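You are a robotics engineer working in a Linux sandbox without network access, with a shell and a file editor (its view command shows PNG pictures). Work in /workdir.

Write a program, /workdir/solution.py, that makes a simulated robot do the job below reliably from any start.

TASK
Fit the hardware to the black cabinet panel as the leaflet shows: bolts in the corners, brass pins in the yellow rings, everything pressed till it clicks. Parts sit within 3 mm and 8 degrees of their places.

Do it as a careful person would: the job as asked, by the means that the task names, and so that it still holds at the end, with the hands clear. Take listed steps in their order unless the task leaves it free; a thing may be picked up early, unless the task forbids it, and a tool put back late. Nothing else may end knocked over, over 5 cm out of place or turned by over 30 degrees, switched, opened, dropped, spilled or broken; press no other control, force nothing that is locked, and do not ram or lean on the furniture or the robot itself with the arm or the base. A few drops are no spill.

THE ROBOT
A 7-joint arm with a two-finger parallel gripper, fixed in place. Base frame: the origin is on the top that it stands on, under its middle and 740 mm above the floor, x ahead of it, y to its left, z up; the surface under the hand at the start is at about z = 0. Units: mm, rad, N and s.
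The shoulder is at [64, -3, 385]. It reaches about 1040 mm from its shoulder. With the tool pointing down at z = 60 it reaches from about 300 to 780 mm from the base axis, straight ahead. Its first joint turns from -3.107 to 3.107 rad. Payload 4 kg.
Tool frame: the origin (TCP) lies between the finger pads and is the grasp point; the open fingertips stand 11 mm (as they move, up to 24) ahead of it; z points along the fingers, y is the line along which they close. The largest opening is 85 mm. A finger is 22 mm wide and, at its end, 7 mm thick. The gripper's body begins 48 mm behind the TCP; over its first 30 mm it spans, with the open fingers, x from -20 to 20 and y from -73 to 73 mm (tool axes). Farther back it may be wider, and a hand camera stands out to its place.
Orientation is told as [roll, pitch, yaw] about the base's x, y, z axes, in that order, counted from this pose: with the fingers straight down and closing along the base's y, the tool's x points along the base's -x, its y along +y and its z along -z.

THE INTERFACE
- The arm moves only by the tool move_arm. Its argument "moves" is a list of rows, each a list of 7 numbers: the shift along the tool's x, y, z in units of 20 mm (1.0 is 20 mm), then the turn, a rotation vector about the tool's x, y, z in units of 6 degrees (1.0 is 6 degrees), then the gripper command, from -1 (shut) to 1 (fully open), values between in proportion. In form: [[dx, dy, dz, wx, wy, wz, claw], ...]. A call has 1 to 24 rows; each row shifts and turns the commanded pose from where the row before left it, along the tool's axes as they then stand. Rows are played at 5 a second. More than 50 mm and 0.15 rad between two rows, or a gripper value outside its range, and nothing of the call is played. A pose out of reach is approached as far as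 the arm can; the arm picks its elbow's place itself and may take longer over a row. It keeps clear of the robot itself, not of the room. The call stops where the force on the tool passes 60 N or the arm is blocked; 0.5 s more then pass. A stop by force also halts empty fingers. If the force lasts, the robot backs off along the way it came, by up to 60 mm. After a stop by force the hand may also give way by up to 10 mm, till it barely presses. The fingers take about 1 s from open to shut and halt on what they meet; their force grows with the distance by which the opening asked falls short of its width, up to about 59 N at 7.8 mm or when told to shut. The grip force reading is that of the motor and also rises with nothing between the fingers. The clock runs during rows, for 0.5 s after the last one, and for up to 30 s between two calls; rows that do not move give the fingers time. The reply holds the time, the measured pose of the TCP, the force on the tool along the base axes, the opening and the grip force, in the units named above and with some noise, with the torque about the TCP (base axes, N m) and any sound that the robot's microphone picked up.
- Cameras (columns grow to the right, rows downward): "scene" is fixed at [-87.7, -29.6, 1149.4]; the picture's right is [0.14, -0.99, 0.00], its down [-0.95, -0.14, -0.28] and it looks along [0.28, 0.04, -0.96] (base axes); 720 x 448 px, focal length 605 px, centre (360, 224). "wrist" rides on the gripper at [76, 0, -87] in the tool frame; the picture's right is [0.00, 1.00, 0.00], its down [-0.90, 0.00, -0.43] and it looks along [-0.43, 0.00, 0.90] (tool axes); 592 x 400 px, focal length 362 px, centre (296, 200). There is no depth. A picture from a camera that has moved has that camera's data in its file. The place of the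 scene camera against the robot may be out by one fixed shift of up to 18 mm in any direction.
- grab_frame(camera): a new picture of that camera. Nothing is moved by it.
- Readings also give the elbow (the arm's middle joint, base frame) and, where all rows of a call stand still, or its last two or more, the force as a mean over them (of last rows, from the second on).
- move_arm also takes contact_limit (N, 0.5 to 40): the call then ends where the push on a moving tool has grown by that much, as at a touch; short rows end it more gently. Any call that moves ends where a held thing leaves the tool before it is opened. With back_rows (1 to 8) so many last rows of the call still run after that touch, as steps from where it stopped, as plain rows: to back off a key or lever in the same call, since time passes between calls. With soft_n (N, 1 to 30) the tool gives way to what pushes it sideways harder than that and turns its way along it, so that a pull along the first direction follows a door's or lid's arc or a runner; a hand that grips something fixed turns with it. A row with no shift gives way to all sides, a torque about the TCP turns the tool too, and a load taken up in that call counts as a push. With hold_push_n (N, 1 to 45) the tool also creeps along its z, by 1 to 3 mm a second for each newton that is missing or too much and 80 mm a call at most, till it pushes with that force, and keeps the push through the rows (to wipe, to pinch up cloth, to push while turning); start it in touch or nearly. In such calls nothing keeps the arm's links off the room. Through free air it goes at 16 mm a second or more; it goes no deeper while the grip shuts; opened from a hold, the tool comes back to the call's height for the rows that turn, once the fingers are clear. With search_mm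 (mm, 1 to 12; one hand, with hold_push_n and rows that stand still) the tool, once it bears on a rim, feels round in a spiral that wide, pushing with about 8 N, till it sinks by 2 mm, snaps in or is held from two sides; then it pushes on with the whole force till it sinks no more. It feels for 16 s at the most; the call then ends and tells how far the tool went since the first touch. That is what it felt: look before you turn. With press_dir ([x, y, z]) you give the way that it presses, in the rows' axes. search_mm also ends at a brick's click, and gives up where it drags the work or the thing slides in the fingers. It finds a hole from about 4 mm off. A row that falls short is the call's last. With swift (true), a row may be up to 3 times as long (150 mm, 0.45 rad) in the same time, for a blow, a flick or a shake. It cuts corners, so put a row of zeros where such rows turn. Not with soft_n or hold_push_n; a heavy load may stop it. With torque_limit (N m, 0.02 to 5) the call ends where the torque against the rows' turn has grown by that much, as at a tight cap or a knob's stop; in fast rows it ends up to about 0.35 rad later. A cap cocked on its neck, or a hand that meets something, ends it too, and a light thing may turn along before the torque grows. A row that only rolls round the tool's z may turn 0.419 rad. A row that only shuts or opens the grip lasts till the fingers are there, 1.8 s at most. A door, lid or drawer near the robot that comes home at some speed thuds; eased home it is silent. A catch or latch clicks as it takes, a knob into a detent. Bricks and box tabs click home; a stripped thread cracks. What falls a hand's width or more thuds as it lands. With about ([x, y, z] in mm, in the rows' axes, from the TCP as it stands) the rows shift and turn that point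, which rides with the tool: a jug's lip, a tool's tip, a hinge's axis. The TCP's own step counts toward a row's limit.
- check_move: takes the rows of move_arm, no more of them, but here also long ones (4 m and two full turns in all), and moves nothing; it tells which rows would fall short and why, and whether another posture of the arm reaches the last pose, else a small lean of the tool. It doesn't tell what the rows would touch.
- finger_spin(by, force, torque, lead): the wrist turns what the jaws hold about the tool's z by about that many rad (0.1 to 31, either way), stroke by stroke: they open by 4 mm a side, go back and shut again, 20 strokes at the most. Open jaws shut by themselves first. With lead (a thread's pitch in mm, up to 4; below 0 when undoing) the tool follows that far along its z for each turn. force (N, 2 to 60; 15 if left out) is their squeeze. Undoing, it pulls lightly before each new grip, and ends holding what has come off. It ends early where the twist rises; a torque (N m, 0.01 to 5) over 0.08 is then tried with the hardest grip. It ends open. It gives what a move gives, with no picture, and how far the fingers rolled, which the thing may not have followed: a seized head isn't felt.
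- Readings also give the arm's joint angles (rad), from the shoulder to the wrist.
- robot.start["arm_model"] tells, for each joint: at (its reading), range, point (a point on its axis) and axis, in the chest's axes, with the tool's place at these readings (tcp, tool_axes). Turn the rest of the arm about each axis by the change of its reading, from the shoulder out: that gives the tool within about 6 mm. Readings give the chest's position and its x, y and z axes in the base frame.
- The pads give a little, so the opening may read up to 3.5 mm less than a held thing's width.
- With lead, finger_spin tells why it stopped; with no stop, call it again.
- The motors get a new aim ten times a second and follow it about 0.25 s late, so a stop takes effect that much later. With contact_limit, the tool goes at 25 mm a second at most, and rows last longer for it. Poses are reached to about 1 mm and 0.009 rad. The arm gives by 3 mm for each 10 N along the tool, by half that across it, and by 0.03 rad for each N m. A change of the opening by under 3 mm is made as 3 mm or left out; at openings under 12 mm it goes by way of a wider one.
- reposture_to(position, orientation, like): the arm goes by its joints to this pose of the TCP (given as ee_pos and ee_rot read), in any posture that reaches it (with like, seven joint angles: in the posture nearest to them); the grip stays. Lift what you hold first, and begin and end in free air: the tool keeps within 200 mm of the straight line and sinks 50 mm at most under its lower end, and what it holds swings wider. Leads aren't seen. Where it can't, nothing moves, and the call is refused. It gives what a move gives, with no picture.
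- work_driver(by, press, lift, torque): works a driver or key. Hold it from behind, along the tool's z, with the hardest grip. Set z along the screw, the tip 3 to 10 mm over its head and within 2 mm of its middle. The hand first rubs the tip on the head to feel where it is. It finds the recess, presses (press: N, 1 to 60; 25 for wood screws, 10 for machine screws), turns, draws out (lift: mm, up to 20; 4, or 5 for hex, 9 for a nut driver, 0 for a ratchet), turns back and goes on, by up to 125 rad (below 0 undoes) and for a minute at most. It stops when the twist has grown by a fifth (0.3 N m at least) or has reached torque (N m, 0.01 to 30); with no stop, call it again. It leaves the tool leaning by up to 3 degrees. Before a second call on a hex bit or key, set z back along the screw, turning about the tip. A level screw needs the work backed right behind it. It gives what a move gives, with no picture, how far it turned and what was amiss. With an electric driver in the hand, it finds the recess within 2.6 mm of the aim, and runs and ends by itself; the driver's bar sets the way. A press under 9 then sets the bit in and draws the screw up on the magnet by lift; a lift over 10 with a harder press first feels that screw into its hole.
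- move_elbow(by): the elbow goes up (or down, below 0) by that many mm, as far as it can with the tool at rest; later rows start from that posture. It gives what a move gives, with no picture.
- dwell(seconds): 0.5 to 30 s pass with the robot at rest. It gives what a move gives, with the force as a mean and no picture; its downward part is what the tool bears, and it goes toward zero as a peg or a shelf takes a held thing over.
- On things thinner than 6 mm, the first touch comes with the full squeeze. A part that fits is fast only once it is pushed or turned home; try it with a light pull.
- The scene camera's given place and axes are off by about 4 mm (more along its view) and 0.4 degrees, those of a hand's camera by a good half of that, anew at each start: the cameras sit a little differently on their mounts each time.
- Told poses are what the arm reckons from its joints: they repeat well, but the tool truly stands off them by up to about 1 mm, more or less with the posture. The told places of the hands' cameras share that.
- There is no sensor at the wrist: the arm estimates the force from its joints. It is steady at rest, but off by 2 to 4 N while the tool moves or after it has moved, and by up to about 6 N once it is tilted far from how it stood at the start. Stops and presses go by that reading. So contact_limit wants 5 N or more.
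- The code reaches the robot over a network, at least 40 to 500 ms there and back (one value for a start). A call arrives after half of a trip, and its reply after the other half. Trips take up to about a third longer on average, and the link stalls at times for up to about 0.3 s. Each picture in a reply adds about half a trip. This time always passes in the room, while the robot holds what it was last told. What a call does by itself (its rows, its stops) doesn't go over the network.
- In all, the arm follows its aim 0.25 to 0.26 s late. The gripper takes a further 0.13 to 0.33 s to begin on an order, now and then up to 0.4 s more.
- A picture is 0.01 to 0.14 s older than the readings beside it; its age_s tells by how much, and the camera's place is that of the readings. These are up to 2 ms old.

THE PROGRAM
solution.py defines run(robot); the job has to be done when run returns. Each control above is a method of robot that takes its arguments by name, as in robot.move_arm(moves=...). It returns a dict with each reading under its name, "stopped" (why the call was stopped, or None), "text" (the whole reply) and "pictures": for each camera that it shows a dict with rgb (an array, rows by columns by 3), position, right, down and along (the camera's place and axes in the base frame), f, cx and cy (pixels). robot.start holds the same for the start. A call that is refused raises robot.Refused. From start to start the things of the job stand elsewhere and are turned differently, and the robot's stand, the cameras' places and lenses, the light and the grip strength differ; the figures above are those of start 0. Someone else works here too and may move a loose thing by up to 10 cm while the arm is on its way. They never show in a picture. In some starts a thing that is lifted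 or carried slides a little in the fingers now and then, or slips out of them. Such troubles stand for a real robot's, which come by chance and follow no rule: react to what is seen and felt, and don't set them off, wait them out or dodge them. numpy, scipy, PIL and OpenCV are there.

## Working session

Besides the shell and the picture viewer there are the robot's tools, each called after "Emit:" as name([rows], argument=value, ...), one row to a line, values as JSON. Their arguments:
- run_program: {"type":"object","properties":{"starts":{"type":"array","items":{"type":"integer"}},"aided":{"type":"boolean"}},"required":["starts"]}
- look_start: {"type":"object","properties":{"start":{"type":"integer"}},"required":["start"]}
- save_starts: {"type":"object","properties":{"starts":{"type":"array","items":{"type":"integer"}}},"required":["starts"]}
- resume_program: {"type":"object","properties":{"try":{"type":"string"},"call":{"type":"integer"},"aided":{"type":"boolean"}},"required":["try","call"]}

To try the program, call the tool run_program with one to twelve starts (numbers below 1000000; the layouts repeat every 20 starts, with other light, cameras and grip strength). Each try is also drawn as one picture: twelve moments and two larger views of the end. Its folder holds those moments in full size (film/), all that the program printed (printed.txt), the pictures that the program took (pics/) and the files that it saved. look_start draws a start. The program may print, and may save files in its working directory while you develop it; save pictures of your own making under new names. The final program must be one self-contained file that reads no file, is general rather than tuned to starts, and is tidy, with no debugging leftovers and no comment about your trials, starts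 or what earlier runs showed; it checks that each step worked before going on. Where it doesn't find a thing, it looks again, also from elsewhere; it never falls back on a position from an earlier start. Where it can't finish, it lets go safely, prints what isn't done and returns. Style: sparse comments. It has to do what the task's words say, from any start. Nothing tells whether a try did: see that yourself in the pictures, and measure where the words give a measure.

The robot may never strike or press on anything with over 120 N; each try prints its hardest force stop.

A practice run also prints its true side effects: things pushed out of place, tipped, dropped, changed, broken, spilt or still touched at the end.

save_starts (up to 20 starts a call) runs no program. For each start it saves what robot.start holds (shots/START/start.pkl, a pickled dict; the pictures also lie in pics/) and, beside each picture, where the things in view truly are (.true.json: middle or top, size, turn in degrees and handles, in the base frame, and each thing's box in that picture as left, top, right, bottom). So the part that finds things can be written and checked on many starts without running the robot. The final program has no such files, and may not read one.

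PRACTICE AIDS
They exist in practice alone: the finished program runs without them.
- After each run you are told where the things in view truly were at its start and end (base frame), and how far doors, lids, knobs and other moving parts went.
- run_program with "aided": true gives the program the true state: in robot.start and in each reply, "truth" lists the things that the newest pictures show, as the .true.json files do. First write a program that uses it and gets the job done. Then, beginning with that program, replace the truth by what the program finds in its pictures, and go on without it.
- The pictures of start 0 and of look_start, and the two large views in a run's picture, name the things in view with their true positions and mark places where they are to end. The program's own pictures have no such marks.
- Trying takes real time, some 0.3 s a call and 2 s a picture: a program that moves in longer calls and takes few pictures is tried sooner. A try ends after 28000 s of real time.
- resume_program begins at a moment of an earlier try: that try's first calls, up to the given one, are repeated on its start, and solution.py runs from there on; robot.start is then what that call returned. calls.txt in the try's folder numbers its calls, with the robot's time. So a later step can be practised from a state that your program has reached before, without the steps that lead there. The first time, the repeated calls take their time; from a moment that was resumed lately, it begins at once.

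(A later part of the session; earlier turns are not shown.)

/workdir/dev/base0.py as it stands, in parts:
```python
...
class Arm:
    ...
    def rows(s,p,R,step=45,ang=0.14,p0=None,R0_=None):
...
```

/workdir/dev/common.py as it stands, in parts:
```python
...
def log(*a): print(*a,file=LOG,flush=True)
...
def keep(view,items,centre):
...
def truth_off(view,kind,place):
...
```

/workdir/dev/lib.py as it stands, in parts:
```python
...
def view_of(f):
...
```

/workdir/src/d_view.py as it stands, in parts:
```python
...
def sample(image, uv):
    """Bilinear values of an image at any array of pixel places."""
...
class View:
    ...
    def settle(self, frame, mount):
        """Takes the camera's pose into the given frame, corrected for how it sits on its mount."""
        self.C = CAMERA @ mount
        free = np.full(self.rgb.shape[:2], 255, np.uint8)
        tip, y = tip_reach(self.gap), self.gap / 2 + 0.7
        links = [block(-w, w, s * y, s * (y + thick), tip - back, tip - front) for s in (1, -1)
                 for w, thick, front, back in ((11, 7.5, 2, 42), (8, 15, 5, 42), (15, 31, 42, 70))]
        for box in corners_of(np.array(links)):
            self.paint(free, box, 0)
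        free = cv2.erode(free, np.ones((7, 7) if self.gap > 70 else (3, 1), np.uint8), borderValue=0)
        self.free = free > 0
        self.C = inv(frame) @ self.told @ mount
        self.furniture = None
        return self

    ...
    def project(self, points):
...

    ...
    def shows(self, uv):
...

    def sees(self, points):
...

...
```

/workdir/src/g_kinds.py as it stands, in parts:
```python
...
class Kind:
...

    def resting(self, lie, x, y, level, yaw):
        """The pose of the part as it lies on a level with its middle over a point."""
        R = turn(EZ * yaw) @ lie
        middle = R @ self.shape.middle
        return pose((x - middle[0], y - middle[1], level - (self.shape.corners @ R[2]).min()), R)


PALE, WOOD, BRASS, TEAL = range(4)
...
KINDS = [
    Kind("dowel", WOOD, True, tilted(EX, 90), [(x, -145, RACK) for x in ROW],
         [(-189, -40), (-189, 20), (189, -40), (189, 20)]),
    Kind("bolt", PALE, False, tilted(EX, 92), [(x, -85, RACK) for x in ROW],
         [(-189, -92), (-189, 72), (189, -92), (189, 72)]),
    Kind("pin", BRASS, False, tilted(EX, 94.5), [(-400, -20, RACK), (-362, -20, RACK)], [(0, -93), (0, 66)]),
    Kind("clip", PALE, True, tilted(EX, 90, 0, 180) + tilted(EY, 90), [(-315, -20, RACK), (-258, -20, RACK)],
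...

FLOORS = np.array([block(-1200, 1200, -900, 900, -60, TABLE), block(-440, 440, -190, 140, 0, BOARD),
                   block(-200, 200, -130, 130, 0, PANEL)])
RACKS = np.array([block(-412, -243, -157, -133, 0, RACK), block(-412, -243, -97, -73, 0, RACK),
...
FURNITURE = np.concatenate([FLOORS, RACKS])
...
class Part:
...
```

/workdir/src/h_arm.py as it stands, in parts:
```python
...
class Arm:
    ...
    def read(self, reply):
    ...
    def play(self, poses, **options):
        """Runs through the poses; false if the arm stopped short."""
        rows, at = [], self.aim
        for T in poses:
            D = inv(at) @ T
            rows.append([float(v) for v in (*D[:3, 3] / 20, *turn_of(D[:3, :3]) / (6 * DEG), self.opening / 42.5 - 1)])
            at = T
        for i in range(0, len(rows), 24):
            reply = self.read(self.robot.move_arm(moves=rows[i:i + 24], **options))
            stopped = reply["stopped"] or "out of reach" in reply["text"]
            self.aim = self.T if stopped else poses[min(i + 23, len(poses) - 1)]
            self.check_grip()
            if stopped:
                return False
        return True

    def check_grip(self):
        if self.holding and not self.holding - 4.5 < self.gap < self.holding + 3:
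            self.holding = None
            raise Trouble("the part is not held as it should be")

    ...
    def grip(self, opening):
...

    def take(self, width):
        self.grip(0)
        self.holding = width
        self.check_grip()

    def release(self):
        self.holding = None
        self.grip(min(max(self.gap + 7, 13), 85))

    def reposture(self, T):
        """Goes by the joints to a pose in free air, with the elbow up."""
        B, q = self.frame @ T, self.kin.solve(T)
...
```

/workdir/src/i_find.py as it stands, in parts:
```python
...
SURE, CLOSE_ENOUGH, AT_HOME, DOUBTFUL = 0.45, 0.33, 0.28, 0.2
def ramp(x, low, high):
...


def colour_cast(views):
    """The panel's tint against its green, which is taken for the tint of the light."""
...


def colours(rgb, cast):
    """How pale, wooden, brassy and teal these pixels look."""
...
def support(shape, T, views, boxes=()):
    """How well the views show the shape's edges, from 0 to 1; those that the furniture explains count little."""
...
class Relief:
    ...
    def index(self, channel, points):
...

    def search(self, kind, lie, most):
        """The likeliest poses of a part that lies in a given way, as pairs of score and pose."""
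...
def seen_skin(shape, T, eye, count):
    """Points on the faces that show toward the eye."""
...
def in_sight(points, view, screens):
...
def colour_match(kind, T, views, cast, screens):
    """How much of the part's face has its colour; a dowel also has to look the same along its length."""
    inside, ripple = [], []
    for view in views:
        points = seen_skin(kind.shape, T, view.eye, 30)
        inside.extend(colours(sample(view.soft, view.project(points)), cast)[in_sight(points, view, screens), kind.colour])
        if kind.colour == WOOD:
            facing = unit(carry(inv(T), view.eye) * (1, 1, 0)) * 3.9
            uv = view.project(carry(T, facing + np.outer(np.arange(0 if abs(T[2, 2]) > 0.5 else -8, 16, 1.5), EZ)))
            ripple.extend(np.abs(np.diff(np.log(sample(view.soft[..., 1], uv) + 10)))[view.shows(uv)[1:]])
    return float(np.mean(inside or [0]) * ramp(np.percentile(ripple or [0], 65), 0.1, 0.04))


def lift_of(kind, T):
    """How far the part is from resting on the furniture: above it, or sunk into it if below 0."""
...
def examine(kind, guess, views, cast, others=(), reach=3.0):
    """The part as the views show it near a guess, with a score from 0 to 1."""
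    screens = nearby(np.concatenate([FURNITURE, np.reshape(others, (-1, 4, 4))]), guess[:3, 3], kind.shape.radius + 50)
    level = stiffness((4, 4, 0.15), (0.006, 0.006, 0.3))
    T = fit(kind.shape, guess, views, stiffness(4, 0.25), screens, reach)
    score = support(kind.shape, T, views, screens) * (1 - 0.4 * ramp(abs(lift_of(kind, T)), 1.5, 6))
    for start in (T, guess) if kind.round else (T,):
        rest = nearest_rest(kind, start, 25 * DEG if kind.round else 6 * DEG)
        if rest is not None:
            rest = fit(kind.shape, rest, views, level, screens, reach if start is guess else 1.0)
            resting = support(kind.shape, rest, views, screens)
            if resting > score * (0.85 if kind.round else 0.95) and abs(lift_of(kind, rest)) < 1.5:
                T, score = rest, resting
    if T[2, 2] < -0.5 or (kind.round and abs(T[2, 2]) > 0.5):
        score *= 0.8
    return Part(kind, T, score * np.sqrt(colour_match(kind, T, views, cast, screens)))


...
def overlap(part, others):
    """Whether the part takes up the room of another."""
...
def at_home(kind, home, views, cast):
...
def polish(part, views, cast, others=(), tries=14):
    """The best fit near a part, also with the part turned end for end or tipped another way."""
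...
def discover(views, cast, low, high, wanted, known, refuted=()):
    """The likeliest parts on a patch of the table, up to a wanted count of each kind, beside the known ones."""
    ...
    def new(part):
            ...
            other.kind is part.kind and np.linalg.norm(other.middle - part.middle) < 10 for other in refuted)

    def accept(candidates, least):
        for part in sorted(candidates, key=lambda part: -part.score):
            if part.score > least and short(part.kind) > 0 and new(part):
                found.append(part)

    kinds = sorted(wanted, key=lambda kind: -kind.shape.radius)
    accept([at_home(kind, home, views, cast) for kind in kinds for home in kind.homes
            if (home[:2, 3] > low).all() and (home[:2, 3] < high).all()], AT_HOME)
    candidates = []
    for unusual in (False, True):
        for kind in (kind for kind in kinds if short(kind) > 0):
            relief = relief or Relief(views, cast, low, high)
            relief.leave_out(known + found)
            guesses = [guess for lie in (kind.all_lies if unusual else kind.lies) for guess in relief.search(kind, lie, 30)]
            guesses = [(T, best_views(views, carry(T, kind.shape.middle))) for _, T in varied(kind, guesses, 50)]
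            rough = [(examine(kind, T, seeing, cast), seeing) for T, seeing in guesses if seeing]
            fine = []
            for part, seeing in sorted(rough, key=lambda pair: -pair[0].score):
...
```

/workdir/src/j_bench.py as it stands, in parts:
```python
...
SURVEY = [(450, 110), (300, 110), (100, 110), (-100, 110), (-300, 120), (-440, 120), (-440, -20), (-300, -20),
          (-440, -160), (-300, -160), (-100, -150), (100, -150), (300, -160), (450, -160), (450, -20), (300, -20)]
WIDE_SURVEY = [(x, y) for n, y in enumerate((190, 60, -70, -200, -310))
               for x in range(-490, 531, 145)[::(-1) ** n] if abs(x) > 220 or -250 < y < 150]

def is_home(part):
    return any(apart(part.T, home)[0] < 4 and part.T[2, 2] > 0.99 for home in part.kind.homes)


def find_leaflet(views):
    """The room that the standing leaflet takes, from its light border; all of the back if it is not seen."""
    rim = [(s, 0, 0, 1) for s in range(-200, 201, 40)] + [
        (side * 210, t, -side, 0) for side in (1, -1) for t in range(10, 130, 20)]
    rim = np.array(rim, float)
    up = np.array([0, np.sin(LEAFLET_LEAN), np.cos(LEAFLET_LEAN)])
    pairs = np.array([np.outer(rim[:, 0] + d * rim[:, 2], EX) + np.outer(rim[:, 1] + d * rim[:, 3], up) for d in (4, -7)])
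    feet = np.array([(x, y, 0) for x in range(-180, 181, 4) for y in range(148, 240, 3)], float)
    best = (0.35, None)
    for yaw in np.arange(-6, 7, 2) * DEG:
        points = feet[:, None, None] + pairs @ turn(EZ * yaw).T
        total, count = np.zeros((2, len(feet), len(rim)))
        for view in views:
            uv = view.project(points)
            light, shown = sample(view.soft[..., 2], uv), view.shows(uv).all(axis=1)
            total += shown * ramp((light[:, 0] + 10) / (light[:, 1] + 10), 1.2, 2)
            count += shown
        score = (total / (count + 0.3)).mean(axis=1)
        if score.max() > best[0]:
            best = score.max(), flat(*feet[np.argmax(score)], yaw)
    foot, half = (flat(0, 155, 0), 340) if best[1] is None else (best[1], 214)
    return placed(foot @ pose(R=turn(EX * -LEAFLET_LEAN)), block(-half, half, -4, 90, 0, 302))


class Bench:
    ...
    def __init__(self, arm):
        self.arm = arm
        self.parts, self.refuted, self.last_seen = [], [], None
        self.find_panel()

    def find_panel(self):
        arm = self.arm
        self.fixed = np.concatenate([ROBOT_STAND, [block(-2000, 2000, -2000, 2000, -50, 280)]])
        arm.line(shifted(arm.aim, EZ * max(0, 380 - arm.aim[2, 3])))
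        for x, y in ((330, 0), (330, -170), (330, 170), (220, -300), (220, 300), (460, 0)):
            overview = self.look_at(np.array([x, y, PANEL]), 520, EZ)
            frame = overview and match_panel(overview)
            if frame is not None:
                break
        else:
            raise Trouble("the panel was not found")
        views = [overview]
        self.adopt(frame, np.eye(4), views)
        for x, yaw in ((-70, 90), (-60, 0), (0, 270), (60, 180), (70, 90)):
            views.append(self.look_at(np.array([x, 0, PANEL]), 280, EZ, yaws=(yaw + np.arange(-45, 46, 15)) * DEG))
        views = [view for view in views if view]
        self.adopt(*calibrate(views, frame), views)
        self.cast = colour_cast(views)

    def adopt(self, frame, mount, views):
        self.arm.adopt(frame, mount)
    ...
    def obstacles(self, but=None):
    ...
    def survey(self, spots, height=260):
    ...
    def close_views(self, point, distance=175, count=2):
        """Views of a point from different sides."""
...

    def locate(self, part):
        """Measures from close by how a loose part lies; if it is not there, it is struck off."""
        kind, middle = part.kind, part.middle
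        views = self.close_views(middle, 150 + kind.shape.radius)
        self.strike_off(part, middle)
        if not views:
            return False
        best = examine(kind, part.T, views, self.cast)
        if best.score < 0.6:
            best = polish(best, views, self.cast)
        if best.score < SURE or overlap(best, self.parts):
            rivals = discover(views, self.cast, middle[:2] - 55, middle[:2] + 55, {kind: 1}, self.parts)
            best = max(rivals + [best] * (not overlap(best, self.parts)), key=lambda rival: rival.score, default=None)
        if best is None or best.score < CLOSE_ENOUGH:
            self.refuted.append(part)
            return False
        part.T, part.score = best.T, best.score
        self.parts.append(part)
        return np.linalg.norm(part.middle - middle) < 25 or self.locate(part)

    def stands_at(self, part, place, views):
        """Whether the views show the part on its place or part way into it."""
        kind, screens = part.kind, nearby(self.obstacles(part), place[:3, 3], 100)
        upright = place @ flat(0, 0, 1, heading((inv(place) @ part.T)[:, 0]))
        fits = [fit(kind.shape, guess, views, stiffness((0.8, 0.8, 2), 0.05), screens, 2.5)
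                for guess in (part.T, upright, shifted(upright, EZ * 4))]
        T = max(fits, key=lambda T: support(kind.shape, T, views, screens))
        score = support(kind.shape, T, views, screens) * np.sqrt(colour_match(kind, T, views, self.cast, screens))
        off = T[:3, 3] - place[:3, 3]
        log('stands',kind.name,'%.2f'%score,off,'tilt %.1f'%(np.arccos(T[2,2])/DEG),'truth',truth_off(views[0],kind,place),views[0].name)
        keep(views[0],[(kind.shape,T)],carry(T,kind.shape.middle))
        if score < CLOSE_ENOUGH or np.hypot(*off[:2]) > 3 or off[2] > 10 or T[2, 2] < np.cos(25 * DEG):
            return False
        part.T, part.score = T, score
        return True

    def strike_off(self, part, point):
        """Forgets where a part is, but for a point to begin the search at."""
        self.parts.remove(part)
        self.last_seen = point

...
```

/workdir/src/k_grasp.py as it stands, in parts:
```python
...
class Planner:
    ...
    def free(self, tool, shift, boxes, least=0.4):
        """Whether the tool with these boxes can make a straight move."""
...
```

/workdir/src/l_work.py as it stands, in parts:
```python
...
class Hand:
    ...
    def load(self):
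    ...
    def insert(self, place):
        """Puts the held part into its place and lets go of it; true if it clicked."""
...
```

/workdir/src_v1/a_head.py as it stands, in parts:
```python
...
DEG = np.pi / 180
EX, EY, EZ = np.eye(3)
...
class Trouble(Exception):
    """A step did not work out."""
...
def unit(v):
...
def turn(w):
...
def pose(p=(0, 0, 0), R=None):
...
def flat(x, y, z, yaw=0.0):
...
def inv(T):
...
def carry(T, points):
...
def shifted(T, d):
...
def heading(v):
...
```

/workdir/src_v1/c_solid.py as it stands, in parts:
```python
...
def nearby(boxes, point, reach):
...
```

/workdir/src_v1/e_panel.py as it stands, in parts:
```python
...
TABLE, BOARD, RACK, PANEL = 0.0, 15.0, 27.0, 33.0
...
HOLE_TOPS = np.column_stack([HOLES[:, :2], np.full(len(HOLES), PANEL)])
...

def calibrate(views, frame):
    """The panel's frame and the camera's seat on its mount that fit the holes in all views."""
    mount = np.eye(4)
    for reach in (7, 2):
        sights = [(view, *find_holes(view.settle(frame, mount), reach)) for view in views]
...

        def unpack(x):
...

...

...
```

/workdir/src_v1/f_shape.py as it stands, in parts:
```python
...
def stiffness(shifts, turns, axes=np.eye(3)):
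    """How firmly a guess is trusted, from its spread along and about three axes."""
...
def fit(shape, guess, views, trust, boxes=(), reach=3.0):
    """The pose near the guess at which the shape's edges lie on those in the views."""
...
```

View /tmp/a.png

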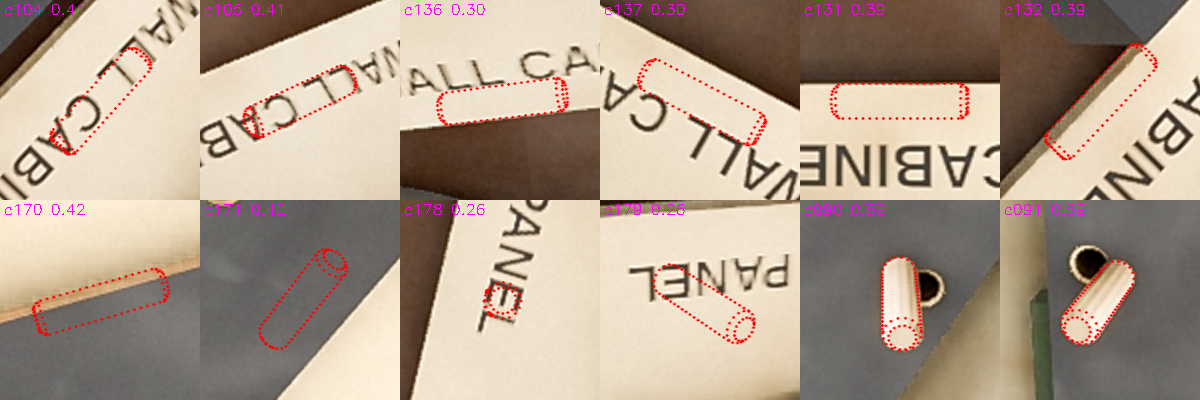

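```bash
cd /workdir && cat > dev/t_dowel.py <<'E'
from lib import *
import re
K={k.name:k for k in KINDS}; kind=K['dowel']
def feats(T,views,cast,screens=None):
    screens=nearby(FURNITURE,T[:3,3],70); inside=[];old=[];new=[]
    for view in views:
        points=seen_skin(kind.shape,T,view.eye,30)
        inside.extend(colours(sample(view.soft,view.project(points)),cast)[in_sight(points,view,screens),kind.colour])
        facing=unit(carry(inv(T),view.eye)*(1,1,0))*3.9
        for a in (0,-0.6,0.6):
            p=carry(T,turn(EZ*a)@facing+np.outer(np.arange(-9,16,1.5),EZ)); ok=in_sight(p,view,screens)
            dd=np.abs(np.diff(np.log(sample(view.soft[...,1],view.project(p))+10)))[ok[1:]&ok[:-1]]
            new.extend(dd)
            if a==0: old.extend(dd)
    return support(kind.shape,T,views,screens),np.mean(inside or [0]),np.percentile(old or [0],65),np.mean(np.minimum(new or [0],0.15))
for d in sorted(glob.glob('/workdir/runs/022_*')):
    L=view_of(f'{d}/c020.pkl'); V0=[view_of(f'{d}/c{n:03d}.pkl').settle(L.o['frame'],L.o['mount']) for n in range(6)]; cast=colour_cast(V0)
    out={'stands':[],'true':[],'false':[]}
    for l in open(d+'/log.txt'):
        if l.startswith('stands dowel'):
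            n=l.split()[-1]; v=view_of(f'{d}/{n}.pkl'); T=pickle.load(open(f'{d}/{n}.ov','rb'))[0][0][1]; out['stands'].append(feats(T,[v],cast))
        m=re.match(r'locate dowel .*True \[(.*?)\].*views (\d+) (\d+)',l)
        if m and int(m.group(3))-int(m.group(2))==1:
            p=np.array(m.group(1).split(),float); V=[view_of(f'{d}/c{int(n):03d}.pkl') for n in m.groups()[1:]]
            F=discover(V,cast,p[:2]-15,p[:2]+15,{kind:1},[])
            if F: out['false' if -200<p[1]<-165 and abs(p[0])<100 else 'true'].append(feats(F[0].T,V,cast))
    for k,v in out.items(): print(d[-3:],k,' | '.join('%.2f %.2f %.3f %.3f'%x for x in v[:7]))
E
python dev/t_dowel.py
```

```text
240 stands 0.72 0.68 0.108 0.073 | 0.70 0.83 0.095 0.073 | 0.67 0.80 0.087 0.074 | 0.51 1.00 0.037 0.035 | 0.78 0.74 0.074 0.071
240 true 0.60 0.95 0.071 0.056 | 0.67 1.00 0.011 0.012 | 0.68 1.00 0.011 0.013 | 0.68 1.00 0.010 0.013 | 0.72 1.00 0.018 0.018 | 0.67 1.00 0.009 0.008
240 false 
241 stands 0.68 1.00 0.046 0.042 | 0.68 0.97 0.053 0.047 | 0.50 1.00 0.021 0.023 | 0.66 0.90 0.091 0.058
241 true 0.58 1.00 0.021 0.019 | 0.64 0.98 0.075 0.052 | 0.65 0.99 0.038 0.038 | 0.54 0.99 0.018 0.022 | 0.53 1.00 0.021 0.019 | 0.68 0.99 0.028 0.032
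241 false 
243 stands 0.79 0.90 0.031 0.049 | 0.79 0.87 0.046 0.039 | 0.69 0.91 0.086 0.059 | 0.64 0.91 0.016 0.025 | 0.58 0.96 0.026 0.029 | 0.70 0.98 0.047 0.037
243 true 0.68 0.95 0.055 0.046 | 0.73 1.00 0.026 0.018 | 0.69 0.98 0.005 0.006 | 0.68 0.98 0.014 0.023 | 0.74 0.91 0.009 0.008 | 0.62 0.96 0.027 0.029 | 0.45 0.89 0.027 0.028
243 false 0.60 0.94 0.049 0.066 | 0.39 0.96 0.096 0.072 | 0.63 0.96 0.066 0.068 | 0.49 0.98 0.052 0.068 | 0.46 1.00 0.053 0.070 | 0.50 0.98 0.053 0.068 | 0.30 1.00 0.006 0.005Traceback (most recent call last):
  File "/workdir/dev/t_dowel.py", line 25, in <module>
    F=discover(V,cast,p[:2]-15,p[:2]+15,{kind:1},[])
  File "/workdir/src/i_find.py", line 309, in discover
    relief = relief or Relief(views, cast, low, high)
                       ~~~~~~^^^^^^^^^^^^^^^^^^^^^^^^
  File "/workdir/src/i_find.py", line 75, in __init__
    layers = [self.features(view, cast) for view in views]
              ~~~~~~~~~~~~~^^^^^^^^^^^^
  File "/workdir/src/i_find.py", line 102, in features
    new[v, u] = 0.35
    ~~~^^^^^^
IndexError: index 1856 is out of bounds for axis 1 with size 592
```

```bash
cd /workdir && grep -n -B3 -A4 '^met' runs/022_start24[034]/log.txt | grep -v 'plan\|locate' | cut -c14-190 | tail -40; grep -h -A3 '^slack' runs/022_start240/log.txt | grep glide | awk 'NR%3==0' | cut -c1-60 | head -12
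```

```text
t243/log.txt-179-   reposture [-0.7  1.0 -0.7  1.8  0.3  1.2 -0.6] [-0.3  0.9 -0.0  1.8 -0.1  1.2 -0.1]
t243/log.txt-180-pick dowel w 8/17 lean -40 cost 3.1 seen 0.53 of 0.60 moved [ 0.8  0.5 -0.1] 0.1 deg c058
t243/log.txt:181:met 704.7 [-94.0 -21.1  63.3] err [1.1 1.3 2.6] 0.004 F [-1.1  1.9  9.5] gap 16.8 0.5  
t243/log.txt-182-TROUBLE the fingers met something
t243/log.txt-183-   reposture [-0.5  0.6 -0.6  2.3  0.7  0.7  1.4] [ 0.0  0.5 -0.0  2.3  0.2  0.5  1.9]
t243/log.txt-186-   reposture [ 0.0  1.0  0.6  1.7 -0.5  1.5  0.3] [-0.3  1.0 -0.0  1.7 -0.1  1.4 -0.1]
t243/log.txt-187-pick dowel w 8/17 lean -49 cost 3.5 seen 0.67 of 0.46 moved [ 0.4 -0.3  0.2] 0.0 deg c061
t243/log.txt:188:met 737.8 [-93.5 -18.9  62.3] err [0.4 1.4 2.1] 0.006 F [0.9 1.8 6.7] gap 16.4 0.1  
t243/log.txt-189-TROUBLE the fingers met something
t243/log.txt-192-pick dowel w 8/17 lean -19 cost 3.0 seen 0.70 of 0.48 moved [ 0.2 -0.3  0.1] 0.1 deg c064
t243/log.txt:193:met 759.5 [-96.6 -25.3  64.4] err [0.7 1.2 3.9] 0.008 F [-1.3  1.8  8.8] gap 16.8 0.2  
t243/log.txt-194-TROUBLE the fingers met something
t243/log.txt-195-   reposture [-0.5  0.6 -0.6  2.4  0.8  0.5  1.1] [-0.1  0.5 -0.0  2.4  0.1  0.4  1.8]
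t243/log.txt-198-   reposture [ 0.1  0.8  0.6  2.0 -0.5  1.0  0.3] [-0.3  0.7 -0.0  2.0 -0.1  0.9 -0.1]
t243/log.txt-199-pick dowel w 8/17 lean -29 cost 3.3 seen 0.74 of 0.49 moved [-0.2 -0.5  0.2] 0.1 deg c067
t243/log.txt:200:met 790.0 [-96.2 -23.8  64.5] err [0.5 1.1 2.9] 0.004 F [0.7 1.9 5.3] gap 17.2 1.0  
t243/log.txt-201-TROUBLE the fingers met something
t243/log.txt-204-pick dowel w 8/17 lean -49 cost 3.7 seen 0.65 of 0.49 moved [-0.0 -0.1  0.1] 0.1 deg c070

t243/log.txt-925-pick hanger cover w 42/51 lean 0 cost 1.1 seen 0.69 of 0.76 moved [ 0.1  0.6 -0.1] 0.2 deg c287
t243/log.txt:926:met 3406.9 [-279.2   76.0   43.2] err [-0.1 -0.3  2.5] 0.01 F [-1.3 -0.6  5.2] gap 50.4 0.9  
t243/log.txt-927-TROUBLE the fingers met something
t243/log.txt-930-pick hanger cover w 42/51 lean -10 cost 1.4 seen 0.71 of 0.74 moved [ 0.3 -0.3 -0.2] 0.3 deg c290
t243/log.txt:931:met 3423.2 [-279.4   77.5   44.5] err [-0.3  0.3  2.6] 0.008 F [-0.7  0.1  3.0] gap 50.4 1.0  
t243/log.txt-932-TROUBLE the fingers met something
t243/log.txt-935-pick hanger cover w 42/51 lean 10 cost 1.4 seen 0.74 of 0.72 moved [-0.1 -0.1  0.5] 0.3 deg c293
   glide [ 0.1  0.4 13.9] 0.009 [-1.0 -3.0  0.0]
   glide [-0.2 -0.1 13.7] 0.005 [ 6.0 -1.0 -2.0]
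   glide [-0.1 -0.7 12.7] 0.006 [-1.0 -1.0  2.0]
   glide [-0.7  0.3 13.8] 0.005 [ 0.0 -0.0  1.0]
   glide [-0.6 -0.5 13.4] 0.004 [ 1.0 -0.0 -0.0]
   glide [-0.4  0.3 13.5] 0.004 [ 2.0 -2.0  0.0]
   glide [ 0.4 -0.4 11.7] 0.008 [ 1.0 -1.0  1.0]
   glide [ 0.3  0.2 11.7] 0.005 [ 1.0 -2.0  2.0]
   glide [-0.3 -1.0 12.5] 0.002 [ 2.0 -1.0  1.0]
   glide [-0.4 -0.3 12.3] 0.003 [ 1.0 -2.0  1.0]
   glide [ 0.5 -0.1  9.9] 0.002 [ 1.0 -2.0  0.0]
   glide [0.1 0.3 9.8] 0.004 [ 1.0 -1.0 -0.0]
```

```bash
cd /workdir && cat dev/t_map.py | head -30; cp -r src src_v2
```

```text
from t_plan import *
S=1.55
def draw(d,x0=-500,x1=-190,y0=-230,y1=170):
    parts,kin,fixed=scene(d)
    im=np.full((int((y1-y0)*S),int((x1-x0)*S),3),255,np.uint8)
    P=lambda p:np.round(np.column_stack([(p[:,0]-x0)*S,(y1-p[:,1])*S])).astype(np.int32)
    for c in sorted(corners_of(fixed),key=lambda c:c[:,2].max()):
        z=c[:,2].max()
        if z<=0 or z>1300: continue
        if z<35: cv2.fillConvexPoly(im,cv2.convexHull(P(c)),(235,225,200) if z<16 else (150,200,150))
        else: cv2.polylines(im,[cv2.convexHull(P(c))],True,(90,90,90))
    for p in parts:
        col={'dowel':(170,110,40),'pin':(230,0,0)}.get(p.kind.name,(90,90,200))
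        for piece in p.kind.shape.pieces: cv2.fillConvexPoly(im,cv2.convexHull(P(carry(p.T,piece))),col)
    b=inv(kin.frame)[:3,3]
    cv2.putText(im,d+' base %d,%d'%(b[0],b[1]),(5,18),0,0.6,(0,0,0),1)
    return im
ims=[draw(d) for d in sys.argv[1:]]
n=4
while len(ims)%n: ims.append(ims[0]*0)
show(np.vstack([np.hstack(ims[i:i+n]) for i in range(0,len(ims),n)]))
```

```bash
cd /workdir && python dev/t_map.py 215 202 218 206
```

```text
(no output)
```

View /tmp/a.png

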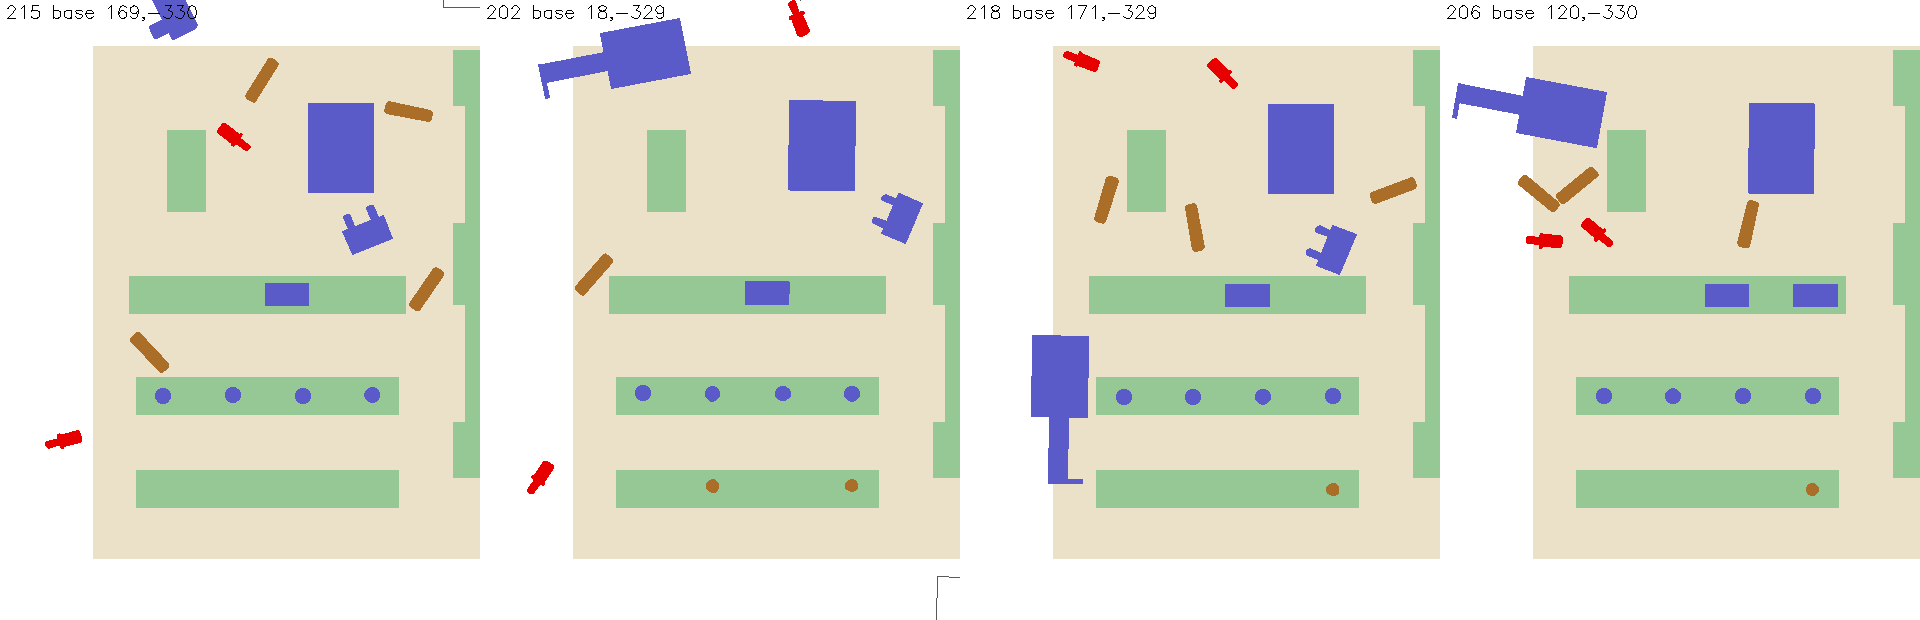

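```bash
cd /workdir && cat > dev/heights.py <<'E'
import sys,re,glob
out={}
for f in sorted(sum([glob.glob('/workdir/runs/'+a+'/log.txt') for a in sys.argv[1:]],[])):
    L=open(f).read().split('\n'); i=0
    for i,l in enumerate(L):
        if l.startswith('====='): kind=l[6:].split('[')[0].strip()
        if l.startswith('floor lift'):
            lift=float(l.split()[2]); ent={"dowel":9.7,"bolt":7.5,"pin":6.8,"clip":6.5,"plate":7.5,"hinge":6,"hinge cover":5,"hanger":7.5,"hanger cover":5}[kind]
            floor=max(lift-.5,ent-1.5); j=i+1; seq=[]
            while L[j].startswith(('    push','   !')):
                if L[j].startswith('    push'):
                    h=float(L[j].split()[2]); F=float(re.search(r'F \[(.*?)\]',L[j]).group(1).split()[2])
                    if seq and floor>lift-.5 and (seq[-1][0]-floor<=0.41 or seq[-1][1]>=13): floor=lift-.5
                    seq.append((h+floor,F))
                j+=1
            h=next((h for h,F in seq if F>=10),seq[-1][0])
            out.setdefault(kind,[]).append('%.1f%s'%(h,'B' if L[j].startswith(('blocked','felt')) else ''))
for k,v in out.items(): print(k,' '.join(v))
E
python dev/heights.py '022_*'
```

```text
dowel 8.5 6.4 9.7B 10.3B 4.1 3.1 5.7 5.4 6.7 6.8 8.3 7.6 7.7 15.3B 15.1B 13.9B 15.4B 15.2B 15.1B 9.1 5.7 4.6 5.1 8.3
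bolt 4.4 4.1 3.6 3.8 2.1 3.5 3.7 2.7 4.1 4.1 0.9 4.3 0.3 4.0 3.5 0.1
pin 9.3B 9.6B 7.1 7.8B 6.7 5.2 6.5 9.7B 9.8B 6.6 6.3
clip 2.2 8.5B 1.9 1.5 1.6 10.4B 3.0 7.9
plate 9.4B 1.8 1.9 2.5 1.1 2.1 10.6B 2.1
hinge 2.8 1.7 1.7 2.3 1.3 2.6
hinge cover 1.5 2.2 2.0 2.5 1.7 1.8
hanger 2.4 2.0 1.9
hanger cover 1.7 1.5 0.6
```

```bash
cd /workdir && python - <<'E'
import re
def sub(f,a,b,n=1):
    s=open(f).read(); assert s.count(a)>=1,(f,a); open(f,'w').write(s.replace(a,b) if n==0 else s.replace(a,b,n))
# view borders
sub('src/d_view.py','''        free = cv2.erode(free, np.ones((7, 7) if self.gap > 70 else (3, 1), np.uint8), borderValue=0)
        self.free = free > 0
''','''        free = cv2.erode(free, np.ones((7, 7) if self.gap > 70 else (3, 1), np.uint8))
        self.free = np.pad(free[3:-3, 3:-3], 3) > 0
''')
# rings
sub('src/e_panel.py','''def calibrate(views, frame):''','''def ringed_holes(views):
    """In each row of shelf holes, the one with a bright ring round it."""
    angles = np.arange(16) * np.pi / 8
    circles = np.array([9, 13])[:, None, None] * np.column_stack([np.cos(angles), np.sin(angles), 0 * angles])

    def glow(top):
        rings = [sample(view.soft[..., 0], view.project(top + circles))[:, view.sees(top + circles[1])] for view in views]
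        ring, outside = np.hstack(rings + [np.zeros((2, 1))])
        return np.median(ring - outside)

    return [pose(max(row, key=glow)) for row in HOLE_TOPS[:10].reshape(2, 5, 3)]


def calibrate(views, frame):''')
sub('src/g_kinds.py','''[(-400, -20, RACK), (-362, -20, RACK)], [(0, -93), (0, 66)]),''','''[(-400, -20, RACK), (-362, -20, RACK)], []),''')
sub('src/g_kinds.py','''
FLOORS = np.array(''','''PIN = KINDS[2]

FLOORS = np.array(''')
sub('src/g_kinds.py','''    def resting(self, lie''','''    def stands(self, T, seats, height=11.0):
        """Whether a part at T stands on one of the seats, or up to a height over it."""
        upright = abs(T[2, 2]) if self.round and self.twin else T[2, 2]
        offs = [carry(T, self.shape.middle) - carry(seat, self.shape.middle) for seat in seats]
        return upright > 0.96 and any(np.hypot(*off[:2]) < 3.5 and -3 < off[2] < height for off in offs)

    def resting(self, lie''')
# scores
sub('src/i_find.py','''    """How much of the part's face has its colour; a dowel also has to look the same along its length."""
    inside, ripple = [], []
''','''    """How much of the part's face has its colour; a loose dowel also has to look the same along its length."""
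    inside, ripple = [], []
''')
sub('src/i_find.py','''        if kind.colour == WOOD:
            facing = unit(carry(inv(T), view.eye) * (1, 1, 0)) * 3.9
            uv = view.project(carry(T, facing + np.outer(np.arange(0 if abs(T[2, 2]) > 0.5 else -8, 16, 1.5), EZ)))
            ripple.extend(np.abs(np.diff(np.log(sample(view.soft[..., 1], uv) + 10)))[view.shows(uv)[1:]])
    return float(np.mean(inside or [0]) * ramp(np.percentile(ripple or [0], 65), 0.1, 0.04))
''','''        if kind.colour == WOOD and not kind.stands(T, kind.homes + kind.places):
            facing = unit(carry(inv(T), view.eye) * (1, 1, 0)) * 3.9
            for angle in (0, 0.5, -0.5):
                line = carry(T, turn(EZ * angle) @ facing + np.outer(np.arange(-8, 15, 1.5), EZ))
                light = np.log(sample(view.soft[..., 1], view.project(line)) + 10)
                ripple.extend(np.minimum(np.abs(np.diff(light)), 0.15)[in_sight(line, view, screens)[1:]])
    return float(np.mean(inside or [0]) * ramp(np.mean(ripple or [0]), 0.075, 0.035))
''')
sub('src/i_find.py','''    score = support(kind.shape, T, views, screens) * (1 - 0.4 * ramp(abs(lift_of(kind, T)), 1.5, 6))
    for start in (T, guess) if kind.round else (T,):
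''','''    score = support(kind.shape, T, views, screens)
    if kind.stands(T, kind.homes + kind.places):
        return Part(kind, T, score * np.sqrt(colour_match(kind, T, views, cast, screens)))
    score *= np.interp(lift_of(kind, T), [-6, -1.5, 1.5, 6], [0.3, 1, 1, 0.5])
    for start in (T, guess) if kind.round else (T,):
''')
sub('src/i_find.py','''    accept([at_home(kind, home, views, cast) for kind in kinds for home in kind.homes
            if (home[:2, 3] > low).all() and (home[:2, 3] < high).all()], AT_HOME)
    candidates = []
''','''    homes, places = ([(kind, T) for kind in kinds for T in getattr(kind, seats)
                      if (T[:2, 3] > low).all() and (T[:2, 3] < high).all()] for seats in ("homes", "places"))
    accept([at_home(kind, home, views, cast) for kind, home in homes], AT_HOME)
    candidates = [at_home(kind, shifted(place, EZ * z), views, cast) for kind, place in places for z in (1, 4, 7)]
    accept(candidates, SURE)
''')
E
cat >> dev/lib.py <<'E'
PIN.places=[flat(0,y,PANEL) for y in (-93,66)]
E
cat > /tmp/edit.py <<'E'
def sub(f,a,b,n=1):
    s=open('/workdir/src/'+f).read(); assert s.count(a)>=1,(f,a); open('/workdir/src/'+f,'w').write(s.replace(a,b) if n==0 else s.replace(a,b,n))
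def cut(f,a,b,new):
    s=open('/workdir/src/'+f).read(); i=s.index(a); j=s.index(b,i) if b else len(s); open('/workdir/src/'+f,'w').write(s[:i]+new+s[j:])
E
cp /tmp/edit.py dev/edit.py
python - <<'E'
import sys; sys.path.insert(0,'/workdir/dev')
from edit import *
sub('h_arm.py','''            reply = self.read(self.robot.move_arm(moves=rows[i:i + 24], **options))
''','''            try:
                reply = self.read(self.robot.move_arm(moves=rows[i:i + 24], **options))
            except self.robot.Refused as refusal:
                raise Trouble(f"a move was refused: {refusal}")
''')
sub('h_arm.py','''            self.holding = None
            raise Trouble("the part is not held as it should be")''','''            self.holding = self.gap if self.gap > 2.5 else None
            raise Trouble("the part has shifted in the fingers" if self.holding else "the part has slipped out")''')
cut('h_arm.py','    def take(self, width):','    def release','''    def take(self, width):
        """Shuts the fingers on a thing of this width; false, and open again, if they find none."""
        opening = self.opening
        self.grip(0)
        if width - 4.5 < self.gap < width + 3:
            self.holding = width
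        else:
            self.grip(opening)
        return self.holding is not None

''')
sub('j_bench.py','''          (-440, -160), (-300, -160), (-100, -150), (100, -150), (300, -160), (450, -160), (450, -20), (300, -20)]''',
'''          (-440, -160), (-300, -160), (-100, -150), (100, -150), (300, -160), (450, -160), (450, -20), (300, -20),
          (100, -20), (-100, -20)]''')
cut('j_bench.py','def is_home(part):','def find_leaflet','')
sub('j_bench.py','''        self.parts, self.refuted, self.last_seen = [], [], None''','''        self.parts, self.last_seen = [], None''')
sub('j_bench.py','''        self.cast = colour_cast(views)
''','''        self.cast = colour_cast(views)
        PIN.places = ringed_holes(views)
''')
cut('j_bench.py','    def locate(self, part):',None,'''    def locate(self, part):
        """Measures from close by how a loose part lies; if it is not there, it is struck off."""
        kind = part.kind
        for _ in range(3):
            middle = part.middle
            views = self.close_views(middle, 150 + kind.shape.radius)
            self.strike_off(part)
            if not views:
                break
            best = examine(kind, part.T, views, self.cast)
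            if best.score < 0.6:
                best = polish(best, views, self.cast)
            rivals = [] if overlap(best, self.parts) else [best]
            if not rivals or best.score < SURE:
                rivals += discover(views, self.cast, middle[:2] - 55, middle[:2] + 55, {kind: 1}, self.parts)
            best = max(rivals, key=lambda rival: rival.score, default=None)
            if best is None or best.score < CLOSE_ENOUGH:
                break
            part.T, part.score = best.T, best.score
            self.parts.append(part)
            if np.linalg.norm(part.middle - middle) < 25:
                break
        self.last_seen = None if part in self.parts else middle
        return part in self.parts

    def stands_at(self, part, place, views):
        """Whether the views show the part on its place or part way into it."""
        if not views:
            return False
        kind, screens = part.kind, nearby(self.obstacles(part), place[:3, 3], 100)
        upright = place @ flat(0, 0, 1, heading((inv(place) @ part.T)[:, 0]))
        fits = [fit(kind.shape, guess, views, stiffness((0.8, 0.8, 2), 0.05), screens, 2.5)
                for guess in (part.T, upright, shifted(upright, EZ * 4))]
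        T = max(fits, key=lambda T: support(kind.shape, T, views, screens))
        score = support(kind.shape, T, views, screens) * np.sqrt(colour_match(kind, T, views, self.cast, screens))
        log('stands',kind.name,'%.2f'%score,T[:3,3]-place[:3,3],'tilt %.1f'%(np.arccos(T[2,2])/DEG),'truth',truth_off(views[0],kind,place),views[0].name)
        keep(views[0],[(kind.shape,T)],carry(T,kind.shape.middle))
        if score < CLOSE_ENOUGH or not kind.stands(T, [place], 10):
            return False
        part.T, part.score = T, score
        return True

    def strike_off(self, part):
        """Forgets where a part is, but for a point to begin the search at."""
        self.parts.remove(part)
        self.last_seen = part.middle

    def missing(self):
        counts = {kind: len(kind.homes) - sum(part.kind is kind for part in self.parts) for kind in KINDS}
        return {kind: count for kind, count in counts.items() if count > 0}

    def search(self, spots, height, refuted):
        """Looks for the missing parts from over the spots, and at the doubtful finds from close by."""
        views = self.survey(spots, height)
        low, high = np.min(spots, axis=0) - 120, np.max(spots, axis=0) + 120
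        for _ in range(3):
            found = discover(views, self.cast, low, high, self.missing(), self.parts, refuted) if views else []
            self.parts += found
            log('found',[(p.kind.name,np.round(p.middle).astype(int).tolist(),round(p.score,2)) for p in found if len(found)<6 or p.score<0.45])
            wrong = [part for part in found
                     if part.score < 0.52 and not part.kind.stands(part.T, part.kind.homes, 3) and not self.locate(part)]
            if not wrong:
                break
            refuted = refuted + wrong

    def find_missing(self, doubted=()):
        """Looks around where a part was last seen, then all over, then all over from elsewhere."""
        plans = [(SURVEY, 260, list(doubted)), (WIDE_SURVEY, 230, [])]
        if self.last_seen is not None:
            x, y = np.clip(self.last_seen[:2], (-430, -170), (440, 110))
            plans.insert(0, ([(x + dx, y + dy) for dx, dy in ((-60, -50), (60, -50), (60, 50), (-60, 50))], 250, []))
        for plan in plans:
            if self.missing():
                self.search(*plan)
        log('missing',[k.name for k in self.missing()])
        self.last_seen = None

    def start_afresh(self, doubted):
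        """Forgets all loose parts and finds them anew, at first leaving the doubted ones aside."""
        self.parts, self.last_seen = [part for part in self.parts if part.fitted], None
        self.find_missing(doubted)
''')
E
```

```text
(no output)
```

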